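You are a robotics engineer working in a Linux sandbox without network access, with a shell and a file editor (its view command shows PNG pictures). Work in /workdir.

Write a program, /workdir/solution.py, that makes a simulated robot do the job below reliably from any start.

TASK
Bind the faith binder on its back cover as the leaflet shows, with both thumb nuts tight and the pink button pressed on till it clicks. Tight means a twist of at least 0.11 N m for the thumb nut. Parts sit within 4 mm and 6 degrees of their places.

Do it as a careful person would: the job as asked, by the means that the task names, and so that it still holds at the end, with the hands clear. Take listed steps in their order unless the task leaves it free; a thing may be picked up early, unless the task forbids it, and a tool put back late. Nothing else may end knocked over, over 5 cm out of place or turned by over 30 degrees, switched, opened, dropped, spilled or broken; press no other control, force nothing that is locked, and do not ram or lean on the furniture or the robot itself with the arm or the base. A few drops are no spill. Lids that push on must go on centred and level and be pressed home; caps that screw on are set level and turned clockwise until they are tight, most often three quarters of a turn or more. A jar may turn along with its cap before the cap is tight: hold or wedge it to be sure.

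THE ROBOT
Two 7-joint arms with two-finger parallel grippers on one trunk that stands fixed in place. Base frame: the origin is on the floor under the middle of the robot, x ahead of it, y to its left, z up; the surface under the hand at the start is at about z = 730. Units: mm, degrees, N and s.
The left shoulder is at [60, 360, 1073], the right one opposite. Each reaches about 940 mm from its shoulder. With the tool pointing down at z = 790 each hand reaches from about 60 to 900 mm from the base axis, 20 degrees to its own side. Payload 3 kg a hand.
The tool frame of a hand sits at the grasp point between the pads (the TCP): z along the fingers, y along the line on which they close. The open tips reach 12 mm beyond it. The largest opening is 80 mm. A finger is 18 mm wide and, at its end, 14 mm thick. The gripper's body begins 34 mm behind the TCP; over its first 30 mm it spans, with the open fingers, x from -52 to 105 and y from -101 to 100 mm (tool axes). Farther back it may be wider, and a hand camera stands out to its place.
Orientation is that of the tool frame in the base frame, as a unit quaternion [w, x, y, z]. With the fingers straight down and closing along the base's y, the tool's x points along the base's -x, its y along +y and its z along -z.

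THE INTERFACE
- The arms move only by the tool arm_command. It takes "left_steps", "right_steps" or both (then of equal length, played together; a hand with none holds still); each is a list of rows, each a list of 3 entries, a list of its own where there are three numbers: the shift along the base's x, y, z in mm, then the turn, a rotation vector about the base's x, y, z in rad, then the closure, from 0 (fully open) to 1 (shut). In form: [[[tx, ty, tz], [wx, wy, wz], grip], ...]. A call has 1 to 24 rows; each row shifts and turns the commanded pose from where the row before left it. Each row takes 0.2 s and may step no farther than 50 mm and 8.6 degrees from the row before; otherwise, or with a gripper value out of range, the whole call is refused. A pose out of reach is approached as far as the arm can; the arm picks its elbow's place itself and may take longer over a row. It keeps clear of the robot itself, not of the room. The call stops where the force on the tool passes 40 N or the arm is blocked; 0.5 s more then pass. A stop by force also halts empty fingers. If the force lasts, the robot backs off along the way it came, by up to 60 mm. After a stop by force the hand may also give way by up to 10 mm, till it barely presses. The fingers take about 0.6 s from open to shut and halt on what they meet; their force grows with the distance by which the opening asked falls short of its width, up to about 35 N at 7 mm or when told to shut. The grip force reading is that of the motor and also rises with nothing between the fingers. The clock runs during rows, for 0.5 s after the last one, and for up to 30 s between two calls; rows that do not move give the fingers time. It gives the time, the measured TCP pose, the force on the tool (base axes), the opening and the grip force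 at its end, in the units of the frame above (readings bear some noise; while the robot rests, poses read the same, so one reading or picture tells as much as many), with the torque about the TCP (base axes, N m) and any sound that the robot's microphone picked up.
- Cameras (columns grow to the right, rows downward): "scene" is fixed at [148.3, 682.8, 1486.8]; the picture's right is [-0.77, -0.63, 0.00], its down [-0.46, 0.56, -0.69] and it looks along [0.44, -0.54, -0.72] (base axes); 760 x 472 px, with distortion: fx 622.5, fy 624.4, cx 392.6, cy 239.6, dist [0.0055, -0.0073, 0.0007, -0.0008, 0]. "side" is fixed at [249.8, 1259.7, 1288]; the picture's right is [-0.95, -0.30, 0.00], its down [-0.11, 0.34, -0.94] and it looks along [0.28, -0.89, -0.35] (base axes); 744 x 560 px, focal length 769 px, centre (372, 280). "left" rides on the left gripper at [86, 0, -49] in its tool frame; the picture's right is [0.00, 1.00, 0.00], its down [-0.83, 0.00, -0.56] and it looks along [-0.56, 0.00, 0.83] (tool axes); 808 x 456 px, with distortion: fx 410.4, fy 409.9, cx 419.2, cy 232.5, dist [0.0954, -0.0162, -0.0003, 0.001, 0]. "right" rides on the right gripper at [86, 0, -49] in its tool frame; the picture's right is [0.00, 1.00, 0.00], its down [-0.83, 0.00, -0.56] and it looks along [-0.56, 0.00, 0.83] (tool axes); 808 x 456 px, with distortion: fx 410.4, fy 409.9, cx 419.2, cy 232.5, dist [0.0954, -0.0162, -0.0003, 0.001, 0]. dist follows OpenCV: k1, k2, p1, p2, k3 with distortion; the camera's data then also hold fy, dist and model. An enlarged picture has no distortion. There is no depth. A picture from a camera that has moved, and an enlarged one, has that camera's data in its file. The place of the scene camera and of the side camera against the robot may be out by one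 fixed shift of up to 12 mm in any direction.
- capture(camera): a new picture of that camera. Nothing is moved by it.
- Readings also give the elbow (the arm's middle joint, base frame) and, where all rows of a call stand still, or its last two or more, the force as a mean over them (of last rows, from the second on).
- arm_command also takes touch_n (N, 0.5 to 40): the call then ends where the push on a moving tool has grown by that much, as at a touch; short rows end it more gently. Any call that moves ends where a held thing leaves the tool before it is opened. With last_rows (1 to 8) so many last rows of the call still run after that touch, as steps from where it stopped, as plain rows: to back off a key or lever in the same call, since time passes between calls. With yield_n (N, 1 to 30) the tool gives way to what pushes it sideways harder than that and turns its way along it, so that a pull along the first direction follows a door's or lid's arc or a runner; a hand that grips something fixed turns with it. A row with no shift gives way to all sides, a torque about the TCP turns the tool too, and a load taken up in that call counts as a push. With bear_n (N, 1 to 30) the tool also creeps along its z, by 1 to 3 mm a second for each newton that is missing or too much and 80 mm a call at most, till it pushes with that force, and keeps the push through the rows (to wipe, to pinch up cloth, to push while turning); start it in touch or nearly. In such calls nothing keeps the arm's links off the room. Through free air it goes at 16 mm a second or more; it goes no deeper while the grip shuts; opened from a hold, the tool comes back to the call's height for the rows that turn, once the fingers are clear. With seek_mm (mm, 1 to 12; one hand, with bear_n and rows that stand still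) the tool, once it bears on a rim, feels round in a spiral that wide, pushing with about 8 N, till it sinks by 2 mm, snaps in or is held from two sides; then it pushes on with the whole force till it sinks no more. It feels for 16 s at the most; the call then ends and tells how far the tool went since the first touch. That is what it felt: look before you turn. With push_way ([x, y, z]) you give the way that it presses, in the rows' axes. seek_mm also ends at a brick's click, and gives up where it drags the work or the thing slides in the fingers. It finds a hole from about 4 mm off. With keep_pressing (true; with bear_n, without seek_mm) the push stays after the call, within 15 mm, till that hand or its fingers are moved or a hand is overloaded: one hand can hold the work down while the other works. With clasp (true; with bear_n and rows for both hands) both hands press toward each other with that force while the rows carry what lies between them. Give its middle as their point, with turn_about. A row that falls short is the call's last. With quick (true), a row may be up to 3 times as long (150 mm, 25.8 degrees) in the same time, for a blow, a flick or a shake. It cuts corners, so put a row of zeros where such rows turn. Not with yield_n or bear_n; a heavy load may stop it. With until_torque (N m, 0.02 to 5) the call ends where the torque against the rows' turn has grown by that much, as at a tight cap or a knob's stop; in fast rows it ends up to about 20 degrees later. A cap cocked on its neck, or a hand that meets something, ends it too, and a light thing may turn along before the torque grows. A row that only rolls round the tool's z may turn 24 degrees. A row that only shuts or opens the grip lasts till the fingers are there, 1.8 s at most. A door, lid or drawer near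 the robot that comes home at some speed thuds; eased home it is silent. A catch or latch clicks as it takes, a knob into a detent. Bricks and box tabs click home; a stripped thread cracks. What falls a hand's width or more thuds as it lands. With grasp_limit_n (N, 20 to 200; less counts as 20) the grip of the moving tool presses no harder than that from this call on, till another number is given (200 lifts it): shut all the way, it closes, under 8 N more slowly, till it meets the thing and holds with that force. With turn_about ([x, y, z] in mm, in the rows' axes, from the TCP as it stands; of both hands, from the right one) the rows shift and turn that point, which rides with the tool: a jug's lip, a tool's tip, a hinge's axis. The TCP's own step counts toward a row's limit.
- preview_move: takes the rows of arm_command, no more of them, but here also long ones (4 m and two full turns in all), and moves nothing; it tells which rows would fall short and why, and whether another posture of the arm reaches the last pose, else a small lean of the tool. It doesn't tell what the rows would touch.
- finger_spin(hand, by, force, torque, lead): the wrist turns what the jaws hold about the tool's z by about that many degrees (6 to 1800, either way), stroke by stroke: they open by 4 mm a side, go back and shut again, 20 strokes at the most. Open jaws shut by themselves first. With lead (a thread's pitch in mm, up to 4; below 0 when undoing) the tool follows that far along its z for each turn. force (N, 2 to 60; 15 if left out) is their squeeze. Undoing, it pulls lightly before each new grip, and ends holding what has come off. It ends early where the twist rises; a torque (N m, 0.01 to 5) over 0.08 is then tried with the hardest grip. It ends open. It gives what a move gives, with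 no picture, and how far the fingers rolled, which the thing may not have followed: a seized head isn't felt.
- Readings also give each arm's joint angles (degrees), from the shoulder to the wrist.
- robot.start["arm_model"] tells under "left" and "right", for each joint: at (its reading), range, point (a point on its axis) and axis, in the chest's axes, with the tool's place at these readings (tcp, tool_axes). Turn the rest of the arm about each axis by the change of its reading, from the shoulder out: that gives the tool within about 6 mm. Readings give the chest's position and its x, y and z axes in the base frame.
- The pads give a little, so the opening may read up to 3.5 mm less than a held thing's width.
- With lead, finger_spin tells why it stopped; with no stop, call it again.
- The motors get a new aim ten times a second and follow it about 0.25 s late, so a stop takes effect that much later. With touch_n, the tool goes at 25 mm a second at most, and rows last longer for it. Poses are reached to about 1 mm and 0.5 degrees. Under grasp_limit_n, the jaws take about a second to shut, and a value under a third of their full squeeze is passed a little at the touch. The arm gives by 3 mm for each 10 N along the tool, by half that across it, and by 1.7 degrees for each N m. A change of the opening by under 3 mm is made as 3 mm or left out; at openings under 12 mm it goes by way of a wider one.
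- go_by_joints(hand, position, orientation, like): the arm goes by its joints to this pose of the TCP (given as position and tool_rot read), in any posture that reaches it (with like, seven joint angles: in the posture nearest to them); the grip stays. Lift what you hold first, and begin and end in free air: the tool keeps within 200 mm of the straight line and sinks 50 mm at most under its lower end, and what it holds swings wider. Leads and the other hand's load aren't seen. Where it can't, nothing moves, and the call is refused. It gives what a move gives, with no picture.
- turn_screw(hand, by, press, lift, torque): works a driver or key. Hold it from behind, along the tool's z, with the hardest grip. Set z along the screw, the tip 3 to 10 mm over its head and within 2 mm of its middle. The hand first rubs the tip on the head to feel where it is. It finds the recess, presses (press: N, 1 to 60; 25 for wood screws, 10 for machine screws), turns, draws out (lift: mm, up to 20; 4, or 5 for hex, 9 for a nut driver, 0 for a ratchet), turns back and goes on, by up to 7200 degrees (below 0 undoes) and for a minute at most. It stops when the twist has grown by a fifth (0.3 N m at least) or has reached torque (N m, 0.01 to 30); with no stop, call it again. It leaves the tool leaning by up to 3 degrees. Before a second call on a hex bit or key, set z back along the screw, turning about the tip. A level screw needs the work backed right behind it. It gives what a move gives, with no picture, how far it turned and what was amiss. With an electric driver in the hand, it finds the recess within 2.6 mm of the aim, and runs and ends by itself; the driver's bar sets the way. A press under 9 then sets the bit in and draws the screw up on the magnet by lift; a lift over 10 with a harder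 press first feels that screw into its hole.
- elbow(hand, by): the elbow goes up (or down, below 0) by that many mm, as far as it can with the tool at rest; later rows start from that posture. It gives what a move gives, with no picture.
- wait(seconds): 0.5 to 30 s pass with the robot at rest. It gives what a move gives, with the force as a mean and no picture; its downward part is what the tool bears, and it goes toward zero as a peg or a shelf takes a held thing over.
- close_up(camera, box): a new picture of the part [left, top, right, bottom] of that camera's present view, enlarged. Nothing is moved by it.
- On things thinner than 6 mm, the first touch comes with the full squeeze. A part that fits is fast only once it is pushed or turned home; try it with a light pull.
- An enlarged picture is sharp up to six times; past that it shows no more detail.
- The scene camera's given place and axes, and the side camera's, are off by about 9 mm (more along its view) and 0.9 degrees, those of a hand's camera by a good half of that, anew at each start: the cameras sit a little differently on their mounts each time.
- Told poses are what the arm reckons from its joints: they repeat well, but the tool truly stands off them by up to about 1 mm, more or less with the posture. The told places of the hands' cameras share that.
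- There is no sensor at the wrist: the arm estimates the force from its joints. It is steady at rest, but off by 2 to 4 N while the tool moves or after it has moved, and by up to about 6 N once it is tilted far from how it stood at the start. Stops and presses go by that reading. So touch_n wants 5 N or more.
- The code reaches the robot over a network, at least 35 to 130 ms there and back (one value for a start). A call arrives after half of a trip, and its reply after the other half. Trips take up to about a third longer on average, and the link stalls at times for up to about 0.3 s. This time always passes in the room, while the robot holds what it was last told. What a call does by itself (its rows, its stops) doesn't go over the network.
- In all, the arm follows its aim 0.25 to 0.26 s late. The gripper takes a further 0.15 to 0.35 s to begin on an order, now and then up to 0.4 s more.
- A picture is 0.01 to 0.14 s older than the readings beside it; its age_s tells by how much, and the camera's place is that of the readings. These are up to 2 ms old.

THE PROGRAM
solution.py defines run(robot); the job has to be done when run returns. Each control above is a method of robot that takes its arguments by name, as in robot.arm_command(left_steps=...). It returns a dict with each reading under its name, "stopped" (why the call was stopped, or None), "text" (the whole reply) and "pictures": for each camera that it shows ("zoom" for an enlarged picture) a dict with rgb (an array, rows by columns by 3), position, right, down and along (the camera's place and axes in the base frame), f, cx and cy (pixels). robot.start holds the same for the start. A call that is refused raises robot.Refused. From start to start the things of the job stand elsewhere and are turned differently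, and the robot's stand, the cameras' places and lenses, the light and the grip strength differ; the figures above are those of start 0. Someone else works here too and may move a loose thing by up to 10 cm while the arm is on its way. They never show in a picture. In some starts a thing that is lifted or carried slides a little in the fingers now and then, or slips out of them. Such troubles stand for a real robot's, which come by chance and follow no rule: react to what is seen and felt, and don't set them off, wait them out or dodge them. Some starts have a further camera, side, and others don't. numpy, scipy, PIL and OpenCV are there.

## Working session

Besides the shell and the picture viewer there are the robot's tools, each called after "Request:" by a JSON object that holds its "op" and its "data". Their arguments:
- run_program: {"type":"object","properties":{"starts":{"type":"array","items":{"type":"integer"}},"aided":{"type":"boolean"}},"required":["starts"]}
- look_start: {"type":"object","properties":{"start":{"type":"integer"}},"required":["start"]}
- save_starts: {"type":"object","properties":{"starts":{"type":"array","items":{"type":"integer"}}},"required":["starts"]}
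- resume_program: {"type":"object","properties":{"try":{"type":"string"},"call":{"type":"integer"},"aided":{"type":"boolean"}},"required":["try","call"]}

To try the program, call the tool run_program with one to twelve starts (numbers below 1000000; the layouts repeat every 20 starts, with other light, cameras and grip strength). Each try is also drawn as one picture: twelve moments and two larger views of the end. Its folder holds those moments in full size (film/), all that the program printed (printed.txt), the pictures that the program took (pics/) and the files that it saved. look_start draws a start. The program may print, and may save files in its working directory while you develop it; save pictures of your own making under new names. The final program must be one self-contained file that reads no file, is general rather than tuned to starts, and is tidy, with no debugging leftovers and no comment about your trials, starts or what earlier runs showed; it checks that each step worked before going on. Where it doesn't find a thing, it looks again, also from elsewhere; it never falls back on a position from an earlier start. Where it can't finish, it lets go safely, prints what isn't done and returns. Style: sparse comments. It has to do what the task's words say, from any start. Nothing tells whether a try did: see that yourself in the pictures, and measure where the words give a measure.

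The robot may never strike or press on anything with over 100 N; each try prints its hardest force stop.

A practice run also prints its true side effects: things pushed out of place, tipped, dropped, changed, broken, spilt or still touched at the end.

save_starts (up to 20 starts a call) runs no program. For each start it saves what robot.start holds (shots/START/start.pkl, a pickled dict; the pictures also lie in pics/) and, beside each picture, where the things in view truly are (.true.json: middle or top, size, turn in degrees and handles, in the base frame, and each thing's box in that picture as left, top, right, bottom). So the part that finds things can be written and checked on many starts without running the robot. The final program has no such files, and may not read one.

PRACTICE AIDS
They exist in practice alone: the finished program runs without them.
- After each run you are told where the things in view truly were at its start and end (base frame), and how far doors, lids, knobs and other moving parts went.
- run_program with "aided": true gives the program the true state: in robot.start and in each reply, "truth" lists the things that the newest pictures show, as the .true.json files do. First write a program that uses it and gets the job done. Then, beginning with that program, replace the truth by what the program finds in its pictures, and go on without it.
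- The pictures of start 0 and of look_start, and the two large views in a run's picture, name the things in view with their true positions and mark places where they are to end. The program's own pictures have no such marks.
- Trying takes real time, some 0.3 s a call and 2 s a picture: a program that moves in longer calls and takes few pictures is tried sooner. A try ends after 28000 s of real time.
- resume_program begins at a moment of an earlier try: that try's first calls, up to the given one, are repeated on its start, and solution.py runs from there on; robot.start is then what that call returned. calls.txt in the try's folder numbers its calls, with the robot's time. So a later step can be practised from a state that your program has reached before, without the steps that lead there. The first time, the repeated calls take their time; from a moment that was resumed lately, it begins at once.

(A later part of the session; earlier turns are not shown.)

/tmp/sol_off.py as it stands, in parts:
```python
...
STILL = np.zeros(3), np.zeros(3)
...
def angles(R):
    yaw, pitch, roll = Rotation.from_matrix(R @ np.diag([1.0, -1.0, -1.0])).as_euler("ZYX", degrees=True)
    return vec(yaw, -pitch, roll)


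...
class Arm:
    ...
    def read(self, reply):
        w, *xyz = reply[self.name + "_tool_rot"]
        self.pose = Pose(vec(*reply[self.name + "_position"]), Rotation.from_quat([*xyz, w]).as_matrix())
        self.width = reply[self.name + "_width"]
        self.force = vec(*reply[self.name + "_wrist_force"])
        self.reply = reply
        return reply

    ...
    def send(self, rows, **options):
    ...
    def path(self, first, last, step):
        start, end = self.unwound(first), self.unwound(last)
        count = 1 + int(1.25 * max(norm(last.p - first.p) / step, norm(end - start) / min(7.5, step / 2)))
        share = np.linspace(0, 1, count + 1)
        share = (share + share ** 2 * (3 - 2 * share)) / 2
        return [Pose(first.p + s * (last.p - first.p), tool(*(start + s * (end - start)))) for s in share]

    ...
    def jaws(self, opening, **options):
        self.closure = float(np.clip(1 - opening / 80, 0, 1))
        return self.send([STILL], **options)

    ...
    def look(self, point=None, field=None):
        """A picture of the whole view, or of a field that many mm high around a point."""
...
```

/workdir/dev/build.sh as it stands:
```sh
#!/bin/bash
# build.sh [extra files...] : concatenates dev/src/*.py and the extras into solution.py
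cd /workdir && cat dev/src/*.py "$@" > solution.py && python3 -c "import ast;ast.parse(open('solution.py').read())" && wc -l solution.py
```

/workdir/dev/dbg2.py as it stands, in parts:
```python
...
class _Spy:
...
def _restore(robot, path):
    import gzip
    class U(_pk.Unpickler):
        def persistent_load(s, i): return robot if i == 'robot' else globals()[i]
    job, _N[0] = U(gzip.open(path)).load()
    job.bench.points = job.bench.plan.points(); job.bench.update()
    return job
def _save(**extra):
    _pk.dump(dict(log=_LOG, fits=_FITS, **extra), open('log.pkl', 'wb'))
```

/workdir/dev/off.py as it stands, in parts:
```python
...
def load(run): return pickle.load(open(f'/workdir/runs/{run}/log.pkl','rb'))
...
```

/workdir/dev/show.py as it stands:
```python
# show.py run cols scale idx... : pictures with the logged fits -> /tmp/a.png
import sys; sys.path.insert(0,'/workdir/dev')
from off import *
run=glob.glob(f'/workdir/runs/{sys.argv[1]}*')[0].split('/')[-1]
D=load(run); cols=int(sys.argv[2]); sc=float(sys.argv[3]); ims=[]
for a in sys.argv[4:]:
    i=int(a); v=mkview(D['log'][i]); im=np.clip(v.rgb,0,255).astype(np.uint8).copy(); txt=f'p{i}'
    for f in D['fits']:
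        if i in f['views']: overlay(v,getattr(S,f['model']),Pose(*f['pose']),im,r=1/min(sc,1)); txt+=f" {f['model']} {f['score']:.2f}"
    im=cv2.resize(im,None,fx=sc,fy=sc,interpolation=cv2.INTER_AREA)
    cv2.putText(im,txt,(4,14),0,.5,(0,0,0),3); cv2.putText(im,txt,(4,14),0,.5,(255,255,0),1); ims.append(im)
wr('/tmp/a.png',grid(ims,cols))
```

Request:
{"op": "run_program", "data": {"starts": [20,32,26,39]}}

```text
start 20: the program ran to its end; ended at 710 s after 498 calls; force stops 0; side effects: fb green broken; picture: runs/018_start20/film.png
truly, at the start (base frame, mm): green album page middle [857.0, -287.0, 744.0], turned 109.0 degrees; wooden spacer middle [611.0, -102.0, 743.0], turned 16.0 degrees; wooden spacer middle [566.0, 143.0, 743.0], turned 40.0 degrees; yellow album page middle [777.0, 200.0, 744.0], turned -90.0 degrees; wooden spacer middle [506.0, 117.0, 735.0], turned 165.0 degrees; wooden spacer middle [458.0, 27.0, 735.0], turned -7.0 degrees; rainbow album page middle [815.0, 373.0, 744.0], turned 81.0 degrees; wooden spacer middle [530.0, 33.0, 737.0], turned -94.0 degrees; wooden spacer middle [415.0, -245.0, 735.0], turned -88.0 degrees; striped album page middle [777.0, -136.0, 744.0], turned -90.0 degrees; wooden spacer middle [484.0, -16.0, 735.0], turned 179.0 degrees; wooden spacer middle [572.0, -256.0, 743.0], turned 89.0 degrees; front cover middle [516.0, 351.0, 743.0], turned -112.0 degrees; thumb nut middle [652.0, 219.0, 744.0], turned 113.0 degrees; thumb nut middle [565.0, 101.0, 744.0], turned 94.0 degrees; pink cover button middle [621.0, -211.0, 743.0], turned 75.0 degrees
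truly, at the end (base frame, mm): green album page middle [858.0, -288.0, 744.0], turned 109.0 degrees; wooden spacer middle [726.0, 79.0, 747.0], turned 62.0 degrees; wooden spacer middle [646.0, 79.0, 747.0], turned 62.0 degrees; yellow album page middle [685.0, 32.0, 754.0], turned -90.0 degrees; wooden spacer middle [506.0, 117.0, 735.0], turned 165.0 degrees; wooden spacer middle [458.0, 27.0, 735.0], turned -7.0 degrees; rainbow album page middle [815.0, 373.0, 744.0], turned 81.0 degrees; wooden spacer middle [506.0, 32.0, 735.0], turned -135.0 degrees; wooden spacer middle [415.0, -245.0, 735.0], turned -88.0 degrees; striped album page middle [777.0, -136.0, 744.0], turned -90.0 degrees; wooden spacer middle [484.0, -16.0, 735.0], turned 179.0 degrees; wooden spacer middle [572.0, -256.0, 743.0], turned 89.0 degrees; front cover middle [516.0, 351.0, 743.0], turned -112.0 degrees; thumb nut middle [652.0, 219.0, 744.0], turned 113.0 degrees; thumb nut middle [486.0, 80.0, 736.0], turned 33.0 degrees; pink cover button middle [621.0, -211.0, 743.0], turned 75.0 degrees
setback: the green page was not caught
setback: the yellow page slipped out of the fingers
setback: the yellow page does not lie flat on the posts
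setback: the yellow page does not lie flat on the posts
setback: the yellow page does not lie flat on the posts
setback: the yellow page does not lie flat on the posts
setback: the yellow page does not lie flat on the posts
setback: the yellow page does not lie flat on the posts
setback: the yellow page does not lie flat on the posts
NOT DONE the yellow page

start 32: the program crashed; ended at 652 s after 452 calls; force stops 0; side effects: none; picture: runs/018_start32/film.png
truly, at the start (base frame, mm): green album page middle [804.0, -356.0, 744.0], turned -152.0 degrees; wooden spacer middle [526.0, -161.0, 743.0], turned -2.0 degrees; wooden spacer middle [468.0, 7.0, 735.0], turned 175.0 degrees; yellow album page middle [727.0, 150.0, 744.0], turned -90.0 degrees; wooden spacer middle [581.0, -429.0, 735.0], turned 139.0 degrees; wooden spacer middle [502.0, 68.0, 743.0], turned -7.0 degrees; rainbow album page middle [820.0, 328.0, 744.0], turned -104.0 degrees; wooden spacer middle [381.0, -102.0, 735.0], turned -155.0 degrees; wooden spacer middle [489.0, -384.0, 739.0], turned -62.0 degrees; striped album page middle [727.0, -186.0, 744.0], turned -90.0 degrees; wooden spacer middle [380.0, -305.0, 735.0], turned 172.0 degrees; wooden spacer middle [505.0, -346.0, 743.0], turned -57.0 degrees; front cover middle [473.0, 267.0, 743.0], turned 105.0 degrees; thumb nut middle [516.0, 5.0, 744.0], turned -150.0 degrees; thumb nut middle [609.0, 391.0, 740.0], turned -2.0 degrees; pink cover button middle [551.0, -239.0, 743.0], turned -32.0 degrees
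truly, at the end (base frame, mm): green album page middle [633.0, -18.0, 748.0], turned -91.0 degrees; wooden spacer middle [675.0, 28.0, 763.0], turned 59.0 degrees; wooden spacer middle [595.0, 29.0, 750.0], turned 146.0 degrees; yellow album page middle [635.0, -18.0, 761.0], turned -90.0 degrees; wooden spacer middle [581.0, -429.0, 735.0], turned 139.0 degrees; wooden spacer middle [675.0, 29.0, 750.0], turned -22.0 degrees; rainbow album page middle [635.0, -17.0, 774.0], turned -90.0 degrees; wooden spacer middle [595.0, 29.0, 763.0], turned -96.0 degrees; wooden spacer middle [489.0, -384.0, 739.0], turned -62.0 degrees; striped album page middle [635.0, -18.0, 787.0], turned -90.0 degrees; wooden spacer middle [595.0, 28.0, 776.0], turned -180.0 degrees; wooden spacer middle [675.0, 29.0, 776.0], turned -59.0 degrees; front cover middle [473.0, 267.0, 743.0], turned 105.0 degrees; thumb nut middle [462.0, -49.0, 736.0], turned 155.0 degrees; thumb nut middle [609.0, 391.0, 740.0], turned -2.0 degrees; pink cover button middle [551.0, -239.0, 743.0], turned -32.0 degrees
setback: the thumb nut is no longer there
setback: the spacer slipped out of the fingers
setback: the spacer was not caught
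setback: the right arm did not get there (stopped in row 24 (right hand): the arm was blocked (forearm on something outside); the commanded pose is now the measured one)
setback: the right arm did not get there (stopped in row 10 (right hand): the arm was blocked (forearm on something outside); the commanded pose is now the measured one)
setback: the right arm did not get there (stopped in row 2 (right hand): the arm was blocked (forearm on something outside); the commanded pose is now the measured one)
setback: the right arm did not get there (stopped in row 2 (right hand): the arm was blocked; the commanded pose is now the measured one)
setback: the right arm did not get there (stopped in row 2 (right hand): the arm was blocked; the commanded pose is now the measured one)
setback: the right arm did not get there (stopped in row 2 (right hand): the arm was blocked; the commanded pose is now the measured one)
setback: the right arm did not get there (stopped in row 2 (right hand): the arm was blocked; the commanded pose is now the measured one)
NOT DONE spacer 1 on the striped page
Traceback (most recent call last):
  File "solution.py", line 1607, in run
    _go(Job(robot), 0)
    ~~~^^^^^^^^^^^^^^^
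  File "solution.py", line 1597, in _go
    job.withdraw()
    ~~~~~~~~~~~~^^
  File "solution.py", line 1525, in withdraw
    arm.park()
    ~~~~~~~~^^
  File "solution.py", line 932, in park
    self.move(*self.raised(880), spot)
    ~~~~~~~~~^^^^^^^^^^^^^^^^^^^^^^^^^
  File "solution.py", line 891, in move
    raise Trouble(f"the {self.name} arm did not get there ({reply['stopped']})")
<run_path>.Trouble: the right arm did not get there (stopped in row 2 (right hand): the arm was blocked (forearm on something outside); the commanded pose is now the measured one)

start 26: the program ran to its end; ended at 414 s after 291 calls; force stops 0; side effects: none; picture: runs/018_start26/film.png
truly, at the start (base frame, mm): green album page middle [827.0, -236.0, 744.0], turned -90.0 degrees; wooden spacer middle [514.0, 22.0, 735.0], turned 98.0 degrees; wooden spacer middle [690.0, -5.0, 743.0], turned -143.0 degrees; yellow album page middle [827.0, 250.0, 744.0], turned -90.0 degrees; wooden spacer middle [576.0, -33.0, 737.0], turned 41.0 degrees; wooden spacer middle [584.0, -324.0, 735.0], turned 84.0 degrees; rainbow album page middle [916.0, 418.0, 744.0], turned -114.0 degrees; wooden spacer middle [628.0, -22.0, 743.0], turned -58.0 degrees; wooden spacer middle [468.0, -179.0, 735.0], turned 12.0 degrees; striped album page middle [794.0, -83.0, 744.0], turned 0.0 degrees; wooden spacer middle [440.0, -75.0, 735.0], turned 57.0 degrees; wooden spacer middle [537.0, 80.0, 735.0], turned 9.0 degrees; front cover middle [662.0, 408.0, 745.0], turned -6.0 degrees; thumb nut middle [619.0, 228.0, 744.0], turned -166.0 degrees; thumb nut middle [683.0, 256.0, 744.0], turned 75.0 degrees; pink cover button middle [610.0, -92.0, 743.0], turned -53.0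 degrees
truly, at the end (base frame, mm): green album page middle [735.0, 82.0, 748.0], turned -90.0 degrees; wooden spacer middle [514.0, 22.0, 735.0], turned 98.0 degrees; wooden spacer middle [774.0, 128.0, 750.0], turned -59.0 degrees; yellow album page middle [736.0, 82.0, 761.0], turned -90.0 degrees; wooden spacer middle [576.0, -33.0, 737.0], turned 41.0 degrees; wooden spacer middle [584.0, -324.0, 735.0], turned 84.0 degrees; rainbow album page middle [916.0, 418.0, 744.0], turned -114.0 degrees; wooden spacer middle [695.0, 129.0, 750.0], turned -28.0 degrees; wooden spacer middle [468.0, -179.0, 735.0], turned 12.0 degrees; striped album page middle [794.0, -83.0, 744.0], turned 0.0 degrees; wooden spacer middle [440.0, -75.0, 735.0], turned 57.0 degrees; wooden spacer middle [537.0, 80.0, 735.0], turned 9.0 degrees; front cover middle [662.0, 408.0, 745.0], turned -6.0 degrees; thumb nut middle [619.0, 228.0, 744.0], turned -166.0 degrees; thumb nut middle [683.0, 256.0, 744.0], turned 75.0 degrees; pink cover button middle [610.0, -92.0, 743.0], turned -53.0 degrees
setback: there is no way to take the spacer
setback: there is no way to take the spacer
setback: the right arm did not get there (None)
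setback: the right arm did not get there (None)
setback: the right arm did not get there (None)
setback: the right arm did not get there (None)
setback: the right arm did not get there (None)
setback: the right arm did not get there (None)
NOT DONE spacer 1 on the yellow page

start 39: the program ran to its end; ended at 1072 s after 559 calls; force stops 0; side effects: none; picture: runs/018_start39/film.png
truly, at the start (base frame, mm): green album page middle [820.0, -377.0, 744.0], turned 2.0 degrees; wooden spacer middle [606.0, -414.0, 743.0], turned -102.0 degrees; wooden spacer middle [632.0, -239.0, 743.0], turned -161.0 degrees; yellow album page middle [777.0, 150.0, 744.0], turned -90.0 degrees; wooden spacer middle [530.0, -145.0, 737.0], turned -92.0 degrees; wooden spacer middle [594.0, -163.0, 743.0], turned -67.0 degrees; rainbow album page middle [750.0, 355.0, 744.0], turned -78.0 degrees; wooden spacer middle [508.0, 65.0, 735.0], turned -51.0 degrees; wooden spacer middle [408.0, -205.0, 735.0], turned 66.0 degrees; striped album page middle [777.0, -186.0, 744.0], turned -90.0 degrees; wooden spacer middle [644.0, -157.0, 743.0], turned 85.0 degrees; wooden spacer middle [494.0, -66.0, 735.0], turned 71.0 degrees; front cover middle [473.0, 307.0, 741.0], turned -13.0 degrees; thumb nut middle [555.0, 143.0, 744.0], turned 0.0 degrees; thumb nut middle [559.0, 89.0, 744.0], turned -155.0 degrees; pink cover button middle [538.0, -94.0, 740.0], turned 32.0 degrees
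truly, at the end (base frame, mm): green album page middle [685.0, -17.0, 748.0], turned -90.0 degrees; wooden spacer middle [646.0, 29.0, 789.0], turned -103.0 degrees; wooden spacer middle [646.0, 29.0, 776.0], turned -178.0 degrees; yellow album page middle [685.0, -18.0, 761.0], turned -90.0 degrees; wooden spacer middle [726.0, 29.0, 776.0], turned 61.0 degrees; wooden spacer middle [645.0, 28.0, 750.0], turned -83.0 degrees; rainbow album page middle [685.0, -17.0, 774.0], turned -91.0 degrees; wooden spacer middle [725.0, 29.0, 763.0], turned -20.0 degrees; wooden spacer middle [725.0, 29.0, 789.0], turned 37.0 degrees; striped album page middle [687.0, -17.0, 787.0], turned -89.0 degrees; wooden spacer middle [725.0, 28.0, 750.0], turned 55.0 degrees; wooden spacer middle [645.0, 29.0, 763.0], turned 122.0 degrees; front cover middle [686.0, -18.0, 801.0], turned -90.0 degrees; thumb nut middle [645.0, 29.0, 805.0], turned 22.0 degrees; thumb nut middle [725.0, 29.0, 805.0], turned -112.0 degrees; pink cover button middle [646.0, -30.0, 803.0], turned -167.0 degrees
setback: the front cover is no longer there
setback: there is no way to take the button
all done
```

```bash
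cd /workdir; grep -v -e "===" runs/018_start20/notes.txt | cut -c1-170 | head -60
```

```text
[31|p13] right Drum [[727.3, 77.8, 807.8], [647.3, 76.8, 807.8]] 0.94
[34|p15] right Sheet [[724.4, 75.8, 807.4], [644.4, 75.0, 807.4]] 0.88
[38|p17] left Drum [[725.4, 78.5, 810.4], [645.4, 78.4, 810.4]] 1.0
[41|p19] left Sheet [[725.3, 78.0, 809.9], [645.3, 78.0, 809.9]] 0.99
[41|p19] DONE finding the binder
[43|p20] inspect thumb nut [565.4 101.1 744.1] 0 0.77
[43|p20] ferry left [150.  -0.   0.] [484.  78. 745.] [90. -0.  0.]
[46|p21] hover left thumb nut [ 0.4  0.1 -0.1] 0.79 [150.  -0.   0.]
[50|p22] at grip [-0.27  0.03  0.23] 0.85 [ 1.54 -0.07  8.39] 0.0
[56|p22] DONE making room
[59|p23] inspect green page [ 860.2 -287.5  738.4] 0 0.86
[59|p23] ferry right [-160.  -12.    0.] [ 776. -264.  757.] [180. -12.   0.]
[62|p24] hover right green page [0.2 0.7 0.3] 0.9 [-160.  -12.    0.]
[66|p24]    < arm_command {'heard': 'crack'}
[67|p24] SETBACK the green page was not caught
[85|p29] seated green page [ 0.1 -0.9 -0.6] 0.5 0.61
[85|p29] DONE the green page
[87|p30] inspect spacer [ 611.7 -102.1  743.4] 0 0.99
[90|p31] hover left spacer [ 0.   0.3 -0. ] 0.99 [135.  -0.   0.]
[94|p32] at grip [-0.1  -0.04  0.05] 0.98 [ 1.33 -1.37  9.02] 0.0
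[98|p33] in hand [1.02 0.55 8.63] [-0.31  1.93 -0.39] [ 0.2  0.6 -0. ] 0.96 13.3
[103|p34] in hand [1.3  0.56 8.42] [ 0.28  0.01 -0.21] [-0.1  0.1  0. ] 0.98 13.3
[103|p34] thread 0.0 sunk 6.9 [-0.7  0.3 -2.7]
[104|p34] down 0.0 [ 0.7 -1.2  0.4] [726.4  78.2 780.8]
[107|p35] seated spacer [-0.3 -1.  -2.3] 0.2 0.87
[107|p35] DONE spacer 1 on the green page
[109|p36] inspect spacer [530.5  33.6 737. ] 90 0.91
[109|p36] ferry left [176. -12.   0.] [504.  31. 754.] [75. 45.  0.]
[112|p37] hover left spacer [ 0.1 -0.   0.2] 0.93 [176. -12.   0.]
[116|p38] at grip [-0.34 -0.02  0.19] 0.92 [-0.72  0.76  9.26] 0.0
[125|p39] inspect spacer [566.6 143.1 743.3] 0 0.98
[128|p40] hover left spacer [-0.2  0.3  0. ] 0.99 [150.  -0.   0.]
[132|p41] at grip [ 0.17 -0.06 -0.1 ] 0.94 [ 1.73 -0.44  8.42] 0.0
[136|p42] in hand [1.54 0.5  8.17] [-0.19  0.95 -0.25] [-0.1  0.1  0. ] 0.94 13.3
[141|p43] in hand [1.96 0.57 7.88] [ 0.42  0.06 -0.29] [-0.2  0.2  0. ] 0.97 13.3
[141|p43] thread 0.0 sunk 7.5 [ 0.2 -0.9  2.1]
[142|p43] down 0.0 [-1.3 -0.1  0.1] [647.6  77.7 780.6]
[145|p44] seated spacer [ 0.1 -0.2 -2.2] 0.2 0.87
[145|p44] DONE spacer 2 on the green page
[147|p45] inspect yellow page [777.5 200.3 740.3] 0 0.92
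[150|p46] hover left yellow page [-0.2 -0.4  0.3] 0.86 [90.  0.  0.]
[156|p46]    < arm_command {'stopped': 'stopped in row 4 (left hand): the held thing left the tool; the comman'}
[156|p46] SETBACK the yellow page slipped out of the fingers
[190|p59] seated yellow page [-3.5 -0.4  0.4] 0.4 0.38
[192|p60] inspect yellow page [779.7 190.7 740.4] 0 0.86
[195|p61] hover left yellow page [-0.3 -0.1  0.5] 0.86 [91.  0. -0.]
[202|p62] in hand [15.4   0.43 14.31] [-0.15 -0.2  -0.12] [ 0.1 -0.  -0.1] 4.08 37.6
[207|p63] in hand [15.4   0.42 14.32] [-0.   -0.01  0.  ] [ 0. -0.  0.] 4.27 37.6
[207|p63] thread 0.0 sunk 8.2 [-0.2  0.   1.7]
[208|p63] down 0.0 [-1.   1.4 -1. ] [685.3  17.  771.4]
[211|p64] seated yellow page [ 1.2  4.7 -1.2] 3.3 0.32
[211|p64] SETBACK the yellow page does not lie flat on the posts
[229|p69] seated yellow page [ 1.   5.1 -0.3] 2.9 0.31
[231|p70] inspect yellow page [686.2  32.8 750.4] 6 0.82
[234|p71] hover left yellow page [0.  0.  0.3] 0.77 [90. 18. -0.]
[241|p72] in hand [14.1   0.4  18.17] [-0.41  0.56 -0.21] [ 0.2 -0.  -0.5] 3.35 37.6
[246|p73] in hand [14.09  0.39 18.18] [-0.   -0.01  0.01] [ 0. -0. -0.] 3.82 37.6
[246|p73] thread 0.0 sunk 8.6 [-1.   1.7 -0.7]
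[247|p73] down 0.0 [-0.5 -0.5 -0.1] [684.8  14.8 770.4]
[250|p74] seated yellow page [ 0.1  2.8 -1.8] 1.8 0.3
```

```bash
cd /workdir; python3 dev/show.py 018_start20 3 .62 23 24 29 0 1 2 3 4 5; sed -n 58,70p runs/018_start20/calls.txt; cat > /tmp/t.py <<'EOF'
import sys; sys.path.insert(0,'/workdir/dev')
from off import *
D=load('018_start20')
for arm in ('left','right'):
    e=[e for e in D['log'] if e['arm']==arm][-1]; print(arm,e['fix'][0],np.degrees(Rotation.from_matrix(e['fix'][1]).as_rotvec()),e['gain'])
EOF
python3 /tmp/t.py; ls runs/018_start20 runs/018_start20/film
```

```text
58 98.2 s arm_command
59 98.3 s close_up
60 99.7 s arm_command
61 101.2 s arm_command
62 101.3 s close_up
63 103.0 s arm_command
64 104.5 s arm_command
65 106.3 s arm_command
66 108.3 s arm_command
67 109.5 s arm_command
68 110.6 s arm_command
69 111.8 s arm_command
70 114.1 s arm_command
left [ 1.4226741   6.01900742 -3.2935897 ] [ 0.07575599 -0.42255116  0.38995371] [0.93596059 0.95959596 0.93596059]
right [-6.61458571 -0.5790766   4.2145217 ] [ 0.4713341   0.79796632 -0.86639929] [1.13095238 1.16564417 1.15151515]
runs/018_start20:
calls.txt
film
film.png
log.pkl
notes.txt
pics
printed.txt
solution.py
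state0.pkl
state1.pkl
state2.pkl
state3.pkl
state4.pkl

runs/018_start20/film:
00_0s.png
01_27s.png
02_76s.png
03_101s.png
04_129s.png
05_162s.png
06_227s.png
07_283s.png
08_356s.png
09_443s.png
10_608s.png
11_710s.png
```

View /tmp/a.png

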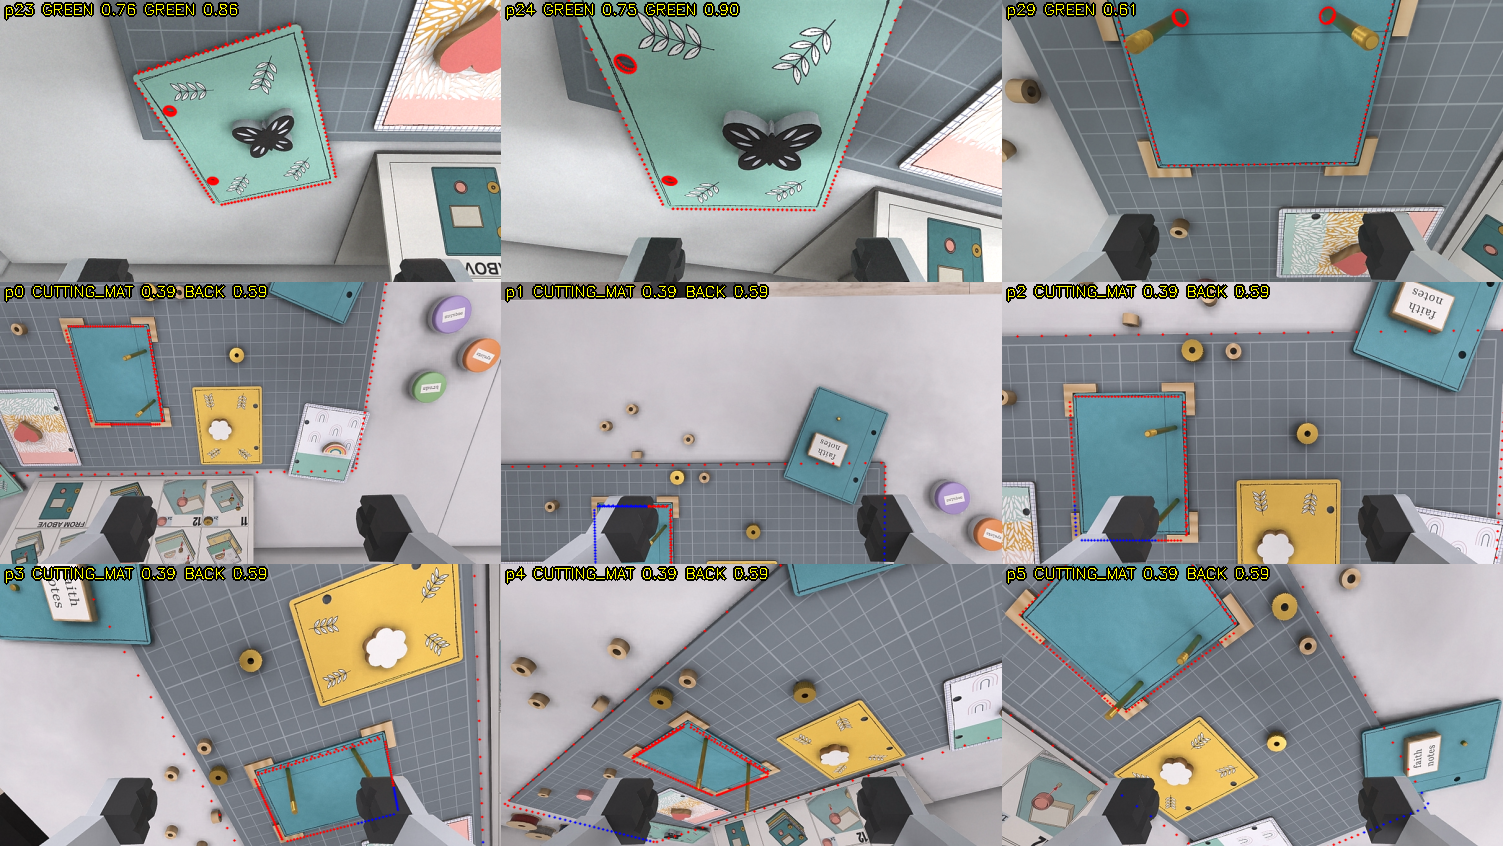

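```bash
cd /workdir; cat > dev/p4.py <<'EOF'


def _say(a, tag):
    r = a.reply
    print(tag, np.round(a.pose.p, 1), np.round(angles(a.pose.R), 1), 'w', a.width, 'g', r[a.name + '_gripper_force'], 'F', a.force, (r['stopped'] or '')[:100], r.get('heard'))
def run(robot):
    robot = _Spy(robot)
    job = _restore(robot, '/workdir/runs/018_start20/state1.pkl')
    a = job.arms[1]; a.read(robot.start); a.aim = a.pose
    try:
        _say(a, 'start'); a.look(); a.look(a.pose([0, 0, 10]), 70)
        for w in (56, 52, 48, 44, 40, 0):
            a.jaws(w); a.send([STILL] * 3); _say(a, w); a.look(a.pose([0, 0, 10]), 70)
    finally:
        _save()
EOF
dev/build.sh dev/dbg2.py dev/p4.py
```

```text
1601 solution.py
```

Request:
{"op": "resume_program", "data": {"try": "018_start20", "call": 65}}

```text
start 20: the program ran to its end; ended at 121 s after 20 calls; force stops 0; side effects: fb green broken; fb green is still touched; picture: runs/019_start20/film.png
truly, at the start (base frame, mm): green album page middle [857.0, -287.0, 744.0], turned 109.0 degrees; wooden spacer middle [611.0, -102.0, 743.0], turned 16.0 degrees; wooden spacer middle [566.0, 143.0, 743.0], turned 40.0 degrees; yellow album page middle [777.0, 200.0, 744.0], turned -90.0 degrees; wooden spacer middle [506.0, 117.0, 735.0], turned 165.0 degrees; wooden spacer middle [458.0, 27.0, 735.0], turned -7.0 degrees; rainbow album page middle [815.0, 373.0, 744.0], turned 81.0 degrees; wooden spacer middle [530.0, 33.0, 737.0], turned -94.0 degrees; wooden spacer middle [415.0, -245.0, 735.0], turned -88.0 degrees; striped album page middle [777.0, -136.0, 744.0], turned -90.0 degrees; wooden spacer middle [484.0, -16.0, 735.0], turned 179.0 degrees; wooden spacer middle [572.0, -256.0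, 743.0], turned 89.0 degrees; front cover middle [516.0, 351.0, 743.0], turned -112.0 degrees; thumb nut middle [652.0, 219.0, 744.0], turned 113.0 degrees; thumb nut middle [565.0, 101.0, 744.0], turned 94.0 degrees; pink cover button middle [621.0, -211.0, 743.0], turned 75.0 degrees
truly, at the end (base frame, mm): green album page middle [858.0, -288.0, 745.0], turned 109.0 degrees; wooden spacer middle [611.0, -102.0, 743.0], turned 16.0 degrees; wooden spacer middle [566.0, 143.0, 743.0], turned 40.0 degrees; yellow album page middle [777.0, 200.0, 744.0], turned -90.0 degrees; wooden spacer middle [506.0, 117.0, 735.0], turned 165.0 degrees; wooden spacer middle [458.0, 27.0, 735.0], turned -7.0 degrees; rainbow album page middle [815.0, 373.0, 744.0], turned 81.0 degrees; wooden spacer middle [530.0, 33.0, 737.0], turned -94.0 degrees; wooden spacer middle [415.0, -245.0, 735.0], turned -88.0 degrees; striped album page middle [777.0, -136.0, 744.0], turned -90.0 degrees; wooden spacer middle [484.0, -16.0, 735.0], turned 179.0 degrees; wooden spacer middle [572.0, -256.0, 743.0], turned 89.0 degrees; front cover middle [516.0, 351.0, 743.0], turned -112.0 degrees; thumb nut middle [652.0, 219.0, 744.0], turned 113.0 degrees; thumb nut middle [486.0, 80.0, 736.0], turned 33.0 degrees; pink cover button middle [621.0, -211.0, 743.0], turned 75.0 degrees
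start [ 853.8 -273.5  754.8] [-160.7  -12.     0.1] w 60.0 g 0.0 F [-0.2 -0.7  1.3]  None
56 [ 853.8 -273.5  754.8] [-160.7  -12.     0.1] w 55.9 g 0.0 F [-0.2 -0.6  1.3]  None
52 [ 853.8 -273.5  754.8] [-160.7  -12.     0.1] w 52.1 g 0.2 F [-0.2 -0.8  1.2]  None
48 [ 853.8 -273.5  754.8] [-160.7  -12.     0.1] w 47.9 g 0.1 F [-0.2 -0.6  1.4]  None
44 [ 853.8 -273.5  754.8] [-160.7  -12.     0.1] w 44.1 g 0.1 F [-0.3 -0.8  1.3]  None
40 [ 853.8 -273.5  754.8] [-160.7  -12.     0.1] w 41.8 g 7.7 F [-0.2 -0.6  1.4]  None
0 [ 853.7 -273.5  754.8] [-160.7  -12.     0.1] w 36.1 g 35.1 F [-0.2 -0.9  1.3]  crack
```

```bash
cd /workdir; python3 dev/show.py 019 2 .8 0 1 6 7
```

```text
(no output)
```

View /tmp/a.png

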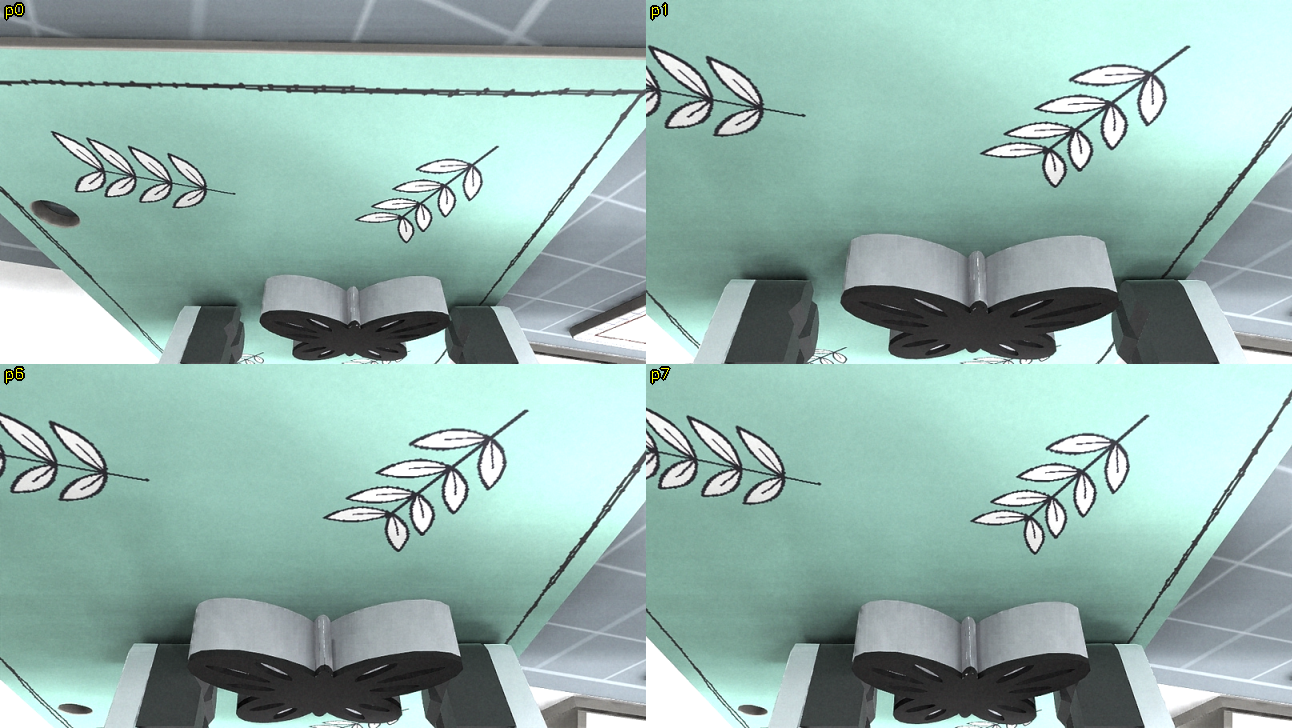

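```bash
cd /workdir
cat > dev/p4.py <<'EOF'


def _say(a, tag):
    r = a.reply
    print(tag, 'w', a.width, 'g', r[a.name + '_gripper_force'], (r['stopped'] or '')[:100], r.get('heard'))
def run(robot):
    robot = _Spy(robot)
    job = _restore(robot, '/workdir/runs/018_start20/state1.pkl')
    a = job.arms[1]; a.read(robot.start); a.aim = a.pose
    try:
        a.look(a.pose([0, 0, 10]), 70)
        for w in (41, 40, 39, 38, 37, 36, 35, 34, 33, 32, 30):
            a.jaws(50); a.jaws(w); h = a.reply.get('heard'); a.send([STILL] * 3); _say(a, (w, h)); a.look(a.pose([0, 0, 10]), 70)
    finally:
        _save()
EOF
dev/build.sh dev/dbg2.py dev/p4.py; grep -h -A2 "hover.*\(page\|cover\)" runs/018_start{26,32,39}/notes.txt | grep -v "^--" | cut -c1-130 | head -50
```

```text
1601 solution.py
[44|p19] hover right green page [-1.2 -0.1  0.2] 0.92 [90. 12.  0.]
[51|p20] in hand [13.63 -1.6  19.59] [ 0.05 -1.12 -0.25] [-0.  -0.   0.1] 2.97 32.2
[56|p21] in hand [13.6 -1.6 19.6] [-0.03  0.    0.01] [0. 0. 0.] 2.88 32.2
[110|p36] hover left yellow page [-0.3 -0.1 -0.1] 0.84 [90. -0.  0.]
[117|p37] in hand [14.81 -0.36 13.45] [ 0.19 -0.13 -0.25] [ 0.1 -0.   0. ] 4.67 37.7
[122|p38] in hand [14.81 -0.36 13.45] [ 0.  0. -0.] [ 0. -0.  0.] 4.55 37.7
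[83|p30] hover right green page [0.1 0.  0. ] 0.88 [-152.    0.   -0.]
[94|p31] inspect green page [ 715.3 -341.6  741.2] 0 0.86
[98|p32] hover right green page [ 0.5 -0.2  0.1] 0.91 [-0. -0. -0.]
[107|p33] in hand [15.45 -0.62 14.67] [ 0.18  0.34 -0.1 ] [ 0.  -0.  -0.1] 3.27 31.8
[112|p34] in hand [15.45 -0.6  14.64] [-0.    0.01 -0.03] [ 0.  -0.1  0. ] 2.45 31.8
[167|p49] hover left yellow page [-0.4  0.1 -0.1] 0.85 [90.  0. -0.]
[174|p50] in hand [16.04  0.34 14.16] [-0.25  0.29 -0.05] [-0.   0.1 -0.2] 3.13 37.8
[179|p51] in hand [16.04  0.32 14.16] [-0.01 -0.02 -0.  ] [-0. -0.  0.] 3.03 37.8
[232|p66] hover left rainbow page [-0.2  0.1  0.4] 0.85 [76. -1.  5.]
[239|p67] in hand [15.85  0.34 13.43] [-0.08  0.15  0.01] [-0.   0.1  0. ] 2.45 21.0
[244|p68] in hand [15.85  0.35 13.42] [ 0.    0.   -0.01] [-0.  0. -0.] 2.17 21.0
[347|p99] hover right striped page [ 0.4 -0.2  0.2] 0.87 [90. -0.  0.]
[354|p100] in hand [15.18  0.82 14.56] [ 0.19  0.11 -0.16] [-0.  0. -0.] 7.73 37.2
[359|p101] in hand [15.18  0.83 14.56] [-0.  0.  0.] [0. 0. 0.] 7.55 37.2
[47|p21] hover right green page [-0.2  0.1  0. ] 0.85 [-178.    0.    0.]
[54|p22] in hand [14.29 -0.62 13.7 ] [-0.11 -0.76 -0.51] [-0.   0.1  0.1] 3.22 32.0
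[59|p23] in hand [14.27 -0.63 13.7 ] [-0.02 -0.02  0.  ] [0. 0. 0.] 3.65 32.0
[114|p38] hover left yellow page [ 0.1 -0.3  0.5] 0.83 [90.  0.  0.]
[121|p39] in hand [16.42 -0.   14.12] [ 0.45 -0.28 -0.31] [ 0.1 -0.1  0.1] 3.75 37.6
[126|p40] in hand [16.39 -0.02 14.12] [-0.03 -0.02  0.  ] [-0. -0.  0.] 3.7 37.6
[179|p55] hover left rainbow page [-0.2 -0.3  0.3] 0.86 [102.   0.  -0.]
[186|p56] in hand [16.42  0.07 12.65] [ 0.21 -0.56 -0.27] [-0.1 -0.   0.2] 3.58 20.9
[191|p57] in hand [16.43  0.07 12.65] [ 0.01 -0.   -0.  ] [-0.  0. -0.] 3.68 20.9
[261|p75] hover right striped page [-0.4 -1.1  0.6] 0.82 [90.  0.  0.]
[268|p76] in hand [15.03  0.76 13.29] [0.17 0.21 0.04] [ 0.1 -0.  -0. ] 7.6 37.1
[273|p77] in hand [15.04  0.76 13.27] [ 0.01  0.01 -0.02] [-0. -0. -0.] 7.58 37.1
[327|p92] hover left front cover [13.8 10.7  2.8] 0.14 [167.  -3.  -1.]
[327|p92] SETBACK the front cover is no longer there
[345|p97] seated front cover [-1.2  0.9  1.7] 0.9 0.49
[350|p99] hover left front cover [-0.3 -0.2 -0.4] 0.84 [133.  -1.  -2.]
[358|p100] in hand [ 11.83 -12.03  12.43] [ 0.   -1.35 -0.54] [-0.2  0.2 -0.1] 5.5 37.3
[363|p101] in hand [ 11.84 -12.04  12.43] [ 0.   -0.    0.01] [-0.  0.  0.] 5.17 37.3
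```

Request:
{"op": "resume_program", "data": {"try": "018_start20", "call": 65}}

```text
start 20: the program ran to its end; ended at 146 s after 45 calls; force stops 0; side effects: fb green is still touched; picture: runs/020_start20/film.png
truly, at the start (base frame, mm): green album page middle [857.0, -287.0, 744.0], turned 109.0 degrees; wooden spacer middle [611.0, -102.0, 743.0], turned 16.0 degrees; wooden spacer middle [566.0, 143.0, 743.0], turned 40.0 degrees; yellow album page middle [777.0, 200.0, 744.0], turned -90.0 degrees; wooden spacer middle [506.0, 117.0, 735.0], turned 165.0 degrees; wooden spacer middle [458.0, 27.0, 735.0], turned -7.0 degrees; rainbow album page middle [815.0, 373.0, 744.0], turned 81.0 degrees; wooden spacer middle [530.0, 33.0, 737.0], turned -94.0 degrees; wooden spacer middle [415.0, -245.0, 735.0], turned -88.0 degrees; striped album page middle [777.0, -136.0, 744.0], turned -90.0 degrees; wooden spacer middle [484.0, -16.0, 735.0], turned 179.0 degrees; wooden spacer middle [572.0, -256.0, 743.0], turned 89.0 degrees; front cover middle [516.0, 351.0, 743.0], turned -112.0 degrees; thumb nut middle [652.0, 219.0, 744.0], turned 113.0 degrees; thumb nut middle [565.0, 101.0, 744.0], turned 94.0 degrees; pink cover button middle [621.0, -211.0, 743.0], turned 75.0 degrees
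truly, at the end (base frame, mm): green album page middle [859.0, -288.0, 745.0], turned 109.0 degrees; wooden spacer middle [611.0, -102.0, 743.0], turned 16.0 degrees; wooden spacer middle [566.0, 143.0, 743.0], turned 40.0 degrees; yellow album page middle [777.0, 200.0, 744.0], turned -90.0 degrees; wooden spacer middle [506.0, 117.0, 735.0], turned 165.0 degrees; wooden spacer middle [458.0, 27.0, 735.0], turned -7.0 degrees; rainbow album page middle [815.0, 373.0, 744.0], turned 81.0 degrees; wooden spacer middle [530.0, 33.0, 737.0], turned -94.0 degrees; wooden spacer middle [415.0, -245.0, 735.0], turned -88.0 degrees; striped album page middle [777.0, -136.0, 744.0], turned -90.0 degrees; wooden spacer middle [484.0, -16.0, 735.0], turned 179.0 degrees; wooden spacer middle [572.0, -256.0, 743.0], turned 89.0 degrees; front cover middle [516.0, 351.0, 743.0], turned -112.0 degrees; thumb nut middle [652.0, 219.0, 744.0], turned 113.0 degrees; thumb nut middle [486.0, 80.0, 736.0], turned 33.0 degrees; pink cover button middle [621.0, -211.0, 743.0], turned 75.0 degrees
(41, None) w 42.2 g 4.9  None
(40, None) w 41.8 g 6.7  None
(39, None) w 41.4 g 11.4  None
(38, None) w 41.4 g 15.7  None
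(37, None) w 41.0 g 23.0  None
(36, None) w 40.7 g 22.1  None
(35, None) w 39.9 g 22.5  None
(34, None) w 39.5 g 24.0  None
(33, None) w 38.4 g 24.8  None
(32, None) w 37.6 g 32.6  None
(30, None) w 37.6 g 33.0  None
```

```bash
cd /workdir; for s in 26 32 39; do head -4 runs/018_start$s/notes.txt; done; grep -v -e "===" -e "in hand" -e "at grip" -e down -e hover runs/018_start26/notes.txt | cut -c1-170 | tail -42
```

```text
[31|p13] right Sheet [[774.3, 127.2, 808.9], [694.3, 127.3, 808.9]] 0.97
[35|p15] left Drum [[774.4, 127.7, 812.1], [694.4, 127.6, 812.1]] 0.99
[38|p17] left Sheet [[775.1, 127.5, 810.5], [695.1, 127.3, 810.5]] 0.99
[38|p17] DONE finding the binder
[31|p13] right Drum [[674.2, 28.7, 810.9], [594.2, 28.7, 810.9]] 0.99
[34|p15] right Sheet [[675.2, 28.6, 810.0], [595.2, 28.7, 810.0]] 0.99
[38|p17] left Drum [[674.9, 29.0, 810.3], [594.9, 28.9, 810.3]] 0.99
[41|p19] left Sheet [[675.5, 29.3, 809.1], [595.5, 29.2, 809.1]] 0.97
[31|p13] right Drum [[725.2, 28.7, 810.6], [645.2, 28.7, 810.6]] 0.99
[34|p15] right Sheet [[725.2, 27.9, 809.8], [645.2, 27.9, 809.8]] 0.99
[38|p17] left Drum [[723.8, 27.5, 810.8], [643.8, 27.5, 810.8]] 1.0
[41|p19] left Sheet [[724.5, 27.5, 809.7], [644.5, 27.4, 809.7]] 0.99
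[31|p13] right Sheet [[774.3, 127.2, 808.9], [694.3, 127.3, 808.9]] 0.97
[35|p15] left Drum [[774.4, 127.7, 812.1], [694.4, 127.6, 812.1]] 0.99
[38|p17] left Sheet [[775.1, 127.5, 810.5], [695.1, 127.3, 810.5]] 0.99
[38|p17] DONE finding the binder
[38|p17] DONE making room
[41|p18] inspect green page [ 827.5 -236.4  739.9] 0 0.91
[56|p21] thread 0.0 sunk 7.4 [-0.1 -1.3  0.4]
[60|p22] seated green page [ 0.5 -0.  -1.1] 0.3 0.84
[60|p22] DONE the green page
[63|p23] inspect spacer [690.2  -5.2 744.5] 0 0.98
[79|p27] thread 0.0 sunk 6.7 [-0.9  0.3  1.6]
[83|p28] seated spacer [-0.5 -0.5  0.9] 0.1 0.87
[83|p28] DONE spacer 1 on the green page
[85|p29] inspect spacer [628.2 -22.2 743.8] 0 0.97
[101|p33] thread 0.0 sunk 5.8 [-0.2  1.2  0.9]
[105|p34] seated spacer [-0.2  0.   0.9] 0.1 0.87
[105|p34] DONE spacer 2 on the green page
[107|p35] inspect yellow page [827.3 249.3 741.6] 0 0.88
[122|p38] thread 0.0 sunk 7.7 [-0.8  0.6  0.5]
[126|p39] seated yellow page [0.5 0.1 0.3] 0.2 0.79
[126|p39] DONE the yellow page
[128|p40] inspect spacer [576.4 -34.1 737.4] 90 0.91
[128|p40] SETBACK there is no way to take the spacer
[146|p45] seated spacer [4.2 2.9 0.3] 1.6 0.27
[148|p46] inspect spacer [576.2 -33.7 737.9] 90 0.86
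[148|p46] SETBACK there is no way to take the spacer
[172|p54] SETBACK the right arm did not get there (None)
[195|p62] SETBACK the right arm did not get there (None)
[218|p70] SETBACK the right arm did not get there (None)
[241|p78] SETBACK the right arm did not get there (None)
[264|p86] SETBACK the right arm did not get there (None)
[287|p94] SETBACK the right arm did not get there (None)
[287|p94] NOT DONE spacer 1 on the yellow page
```

```bash
cd /workdir; grep -v -e "===" -e "in hand" -e "at grip" -e down -e "thread 0.0" -e "seated spacer" runs/018_start32/notes.txt | cut -c1-150 | sed -n '5,200p' | grep -v -e DONE | awk 'NR<22 || NR>40' | head -50
```

```text
[43|p20] inspect thumb nut [516.    5.9 743.7] 1 0.72
[43|p20] ferry left [180.  -0.   0.] [463. -48. 752.] [90. -0.  0.]
[46|p21] hover left thumb nut [-11.   -5.1  -0.3] 0.11 [180.  -0.   0.]
[46|p21] SETBACK the thumb nut is no longer there
[64|p26] inspect thumb nut [538.8  78.5 743.6] 1 0.72
[64|p26] ferry left [150.  -0.   0.] [461. -46. 745.] [135.   1.   0.]
[67|p27] hover left thumb nut [ 0.2  0.1 -0.1] 0.76 [150.  -0.   0.]
[80|p29] inspect green page [ 803.5 -355.7  740.8] 0 0.81
[80|p29] ferry right [-152.    0.   -0.] [ 700. -342.  755.] [180.  -0.   0.]
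[83|p30] hover right green page [0.1 0.  0. ] 0.88 [-152.    0.   -0.]
[94|p31] inspect green page [ 715.3 -341.6  741.2] 0 0.86
[98|p32] hover right green page [ 0.5 -0.2  0.1] 0.91 [-0. -0. -0.]
[116|p35] seated green page [-1.7 -0.2  0.3] 0.2 0.79
[118|p36] inspect spacer [501.6  68.9 744.2] 0 0.95
[121|p37] hover right spacer [-0.3 -0.6 -0.2] 0.98 [-165.   -0.    0.]
[140|p42] inspect spacer [467.7   7.3 735.1] 0 0.97
[143|p43] hover right spacer [-0.5  0.1  0.2] 0.97 [-150.   -0.    0.]
[164|p48] inspect yellow page [727.6 151.  740.2] 0 0.88
[167|p49] hover left yellow page [-0.4  0.1 -0.1] 0.85 [90.  0. -0.]
[183|p52] seated yellow page [ 0.2 -0.3 -0.8] 0.2 0.8
[185|p53] inspect spacer [ 526.9 -160.   742.8] 0 0.98
[368|p104] hover right spacer [-0.3 -1.   0.4] 0.9 [-1. 45. -0.]
[374|p105] SETBACK the spacer was not caught
[398|p111] inspect spacer [ 488.7 -383.8  739.8] 45 0.92
[398|p111] ferry right [-1. 45. -0.] [441.  -6. 745.] [-165.   -0.    0.]
[400|p111]    < arm_command {'stopped': 'stopped in row 24 (right hand): the arm was blocked (forearm on someth', 'hardest press of base, trunk or arm
[400|p111] SETBACK the right arm did not get there (stopped in row 24 (right hand): the arm was blocked (forearm on something outside); the commanded 
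[401|p111]    < arm_command {'hardest press of base, trunk or arm so far': '31 N', 'stops so far': '1'}
[402|p111]    < arm_command {'hardest press of base, trunk or arm so far': '31 N', 'stops so far': '1'}
[403|p111]    < arm_command {'hardest press of base, trunk or arm so far': '31 N', 'stops so far': '1'}
[404|p111]    < arm_command {'hardest press of base, trunk or arm so far': '31 N', 'stops so far': '1'}
[405|p111]    < arm_command {'hardest press of base, trunk or arm so far': '31 N', 'stops so far': '1'}
[406|p111]    < elbow {'hardest press of base, trunk or arm so far': '31 N', 'stops so far': '1'}
[407|p111]    < arm_command {'hardest press of base, trunk or arm so far': '31 N', 'stops so far': '1'}
[408|p111]    < arm_command {'hardest press of base, trunk or arm so far': '31 N', 'stops so far': '1'}
[410|p112]    < arm_command {'hardest press of base, trunk or arm so far': '31 N', 'stops so far': '1'}
[412|p113]    < arm_command {'hardest press of base, trunk or arm so far': '31 N', 'stops so far': '1'}
[414|p114]    < arm_command {'hardest press of base, trunk or arm so far': '31 N', 'stops so far': '1'}
[416|p115]    < arm_command {'hardest press of base, trunk or arm so far': '31 N', 'stops so far': '1'}
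[418|p116]    < arm_command {'hardest press of base, trunk or arm so far': '31 N', 'stops so far': '1'}
[420|p117]    < arm_command {'hardest press of base, trunk or arm so far': '31 N', 'stops so far': '1'}
[421|p117]    < arm_command {'hardest press of base, trunk or arm so far': '31 N', 'stops so far': '1'}
[422|p117]    < arm_command {'hardest press of base, trunk or arm so far': '31 N', 'stops so far': '1'}
[424|p118]    < arm_command {'hardest press of base, trunk or arm so far': '31 N', 'stops so far': '1'}
[426|p119]    < arm_command {'hardest press of base, trunk or arm so far': '31 N', 'stops so far': '1'}
[428|p120]    < arm_command {'stopped': 'stopped in row 10 (right hand): the arm was blocked (forearm on someth', 'hardest press of base, trunk or arm
[428|p120] SETBACK the right arm did not get there (stopped in row 10 (right hand): the arm was blocked (forearm on something outside); the commanded 
[429|p120]    < arm_command {'hardest press of base, trunk or arm so far': '31 N', 'stops so far': '2'}
[430|p120]    < arm_command {'hardest press of base, trunk or arm so far': '31 N', 'stops so far': '2'}
[431|p120]    < arm_command {'hardest press of base, trunk or arm so far': '31 N', 'stops so far': '2'}
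```

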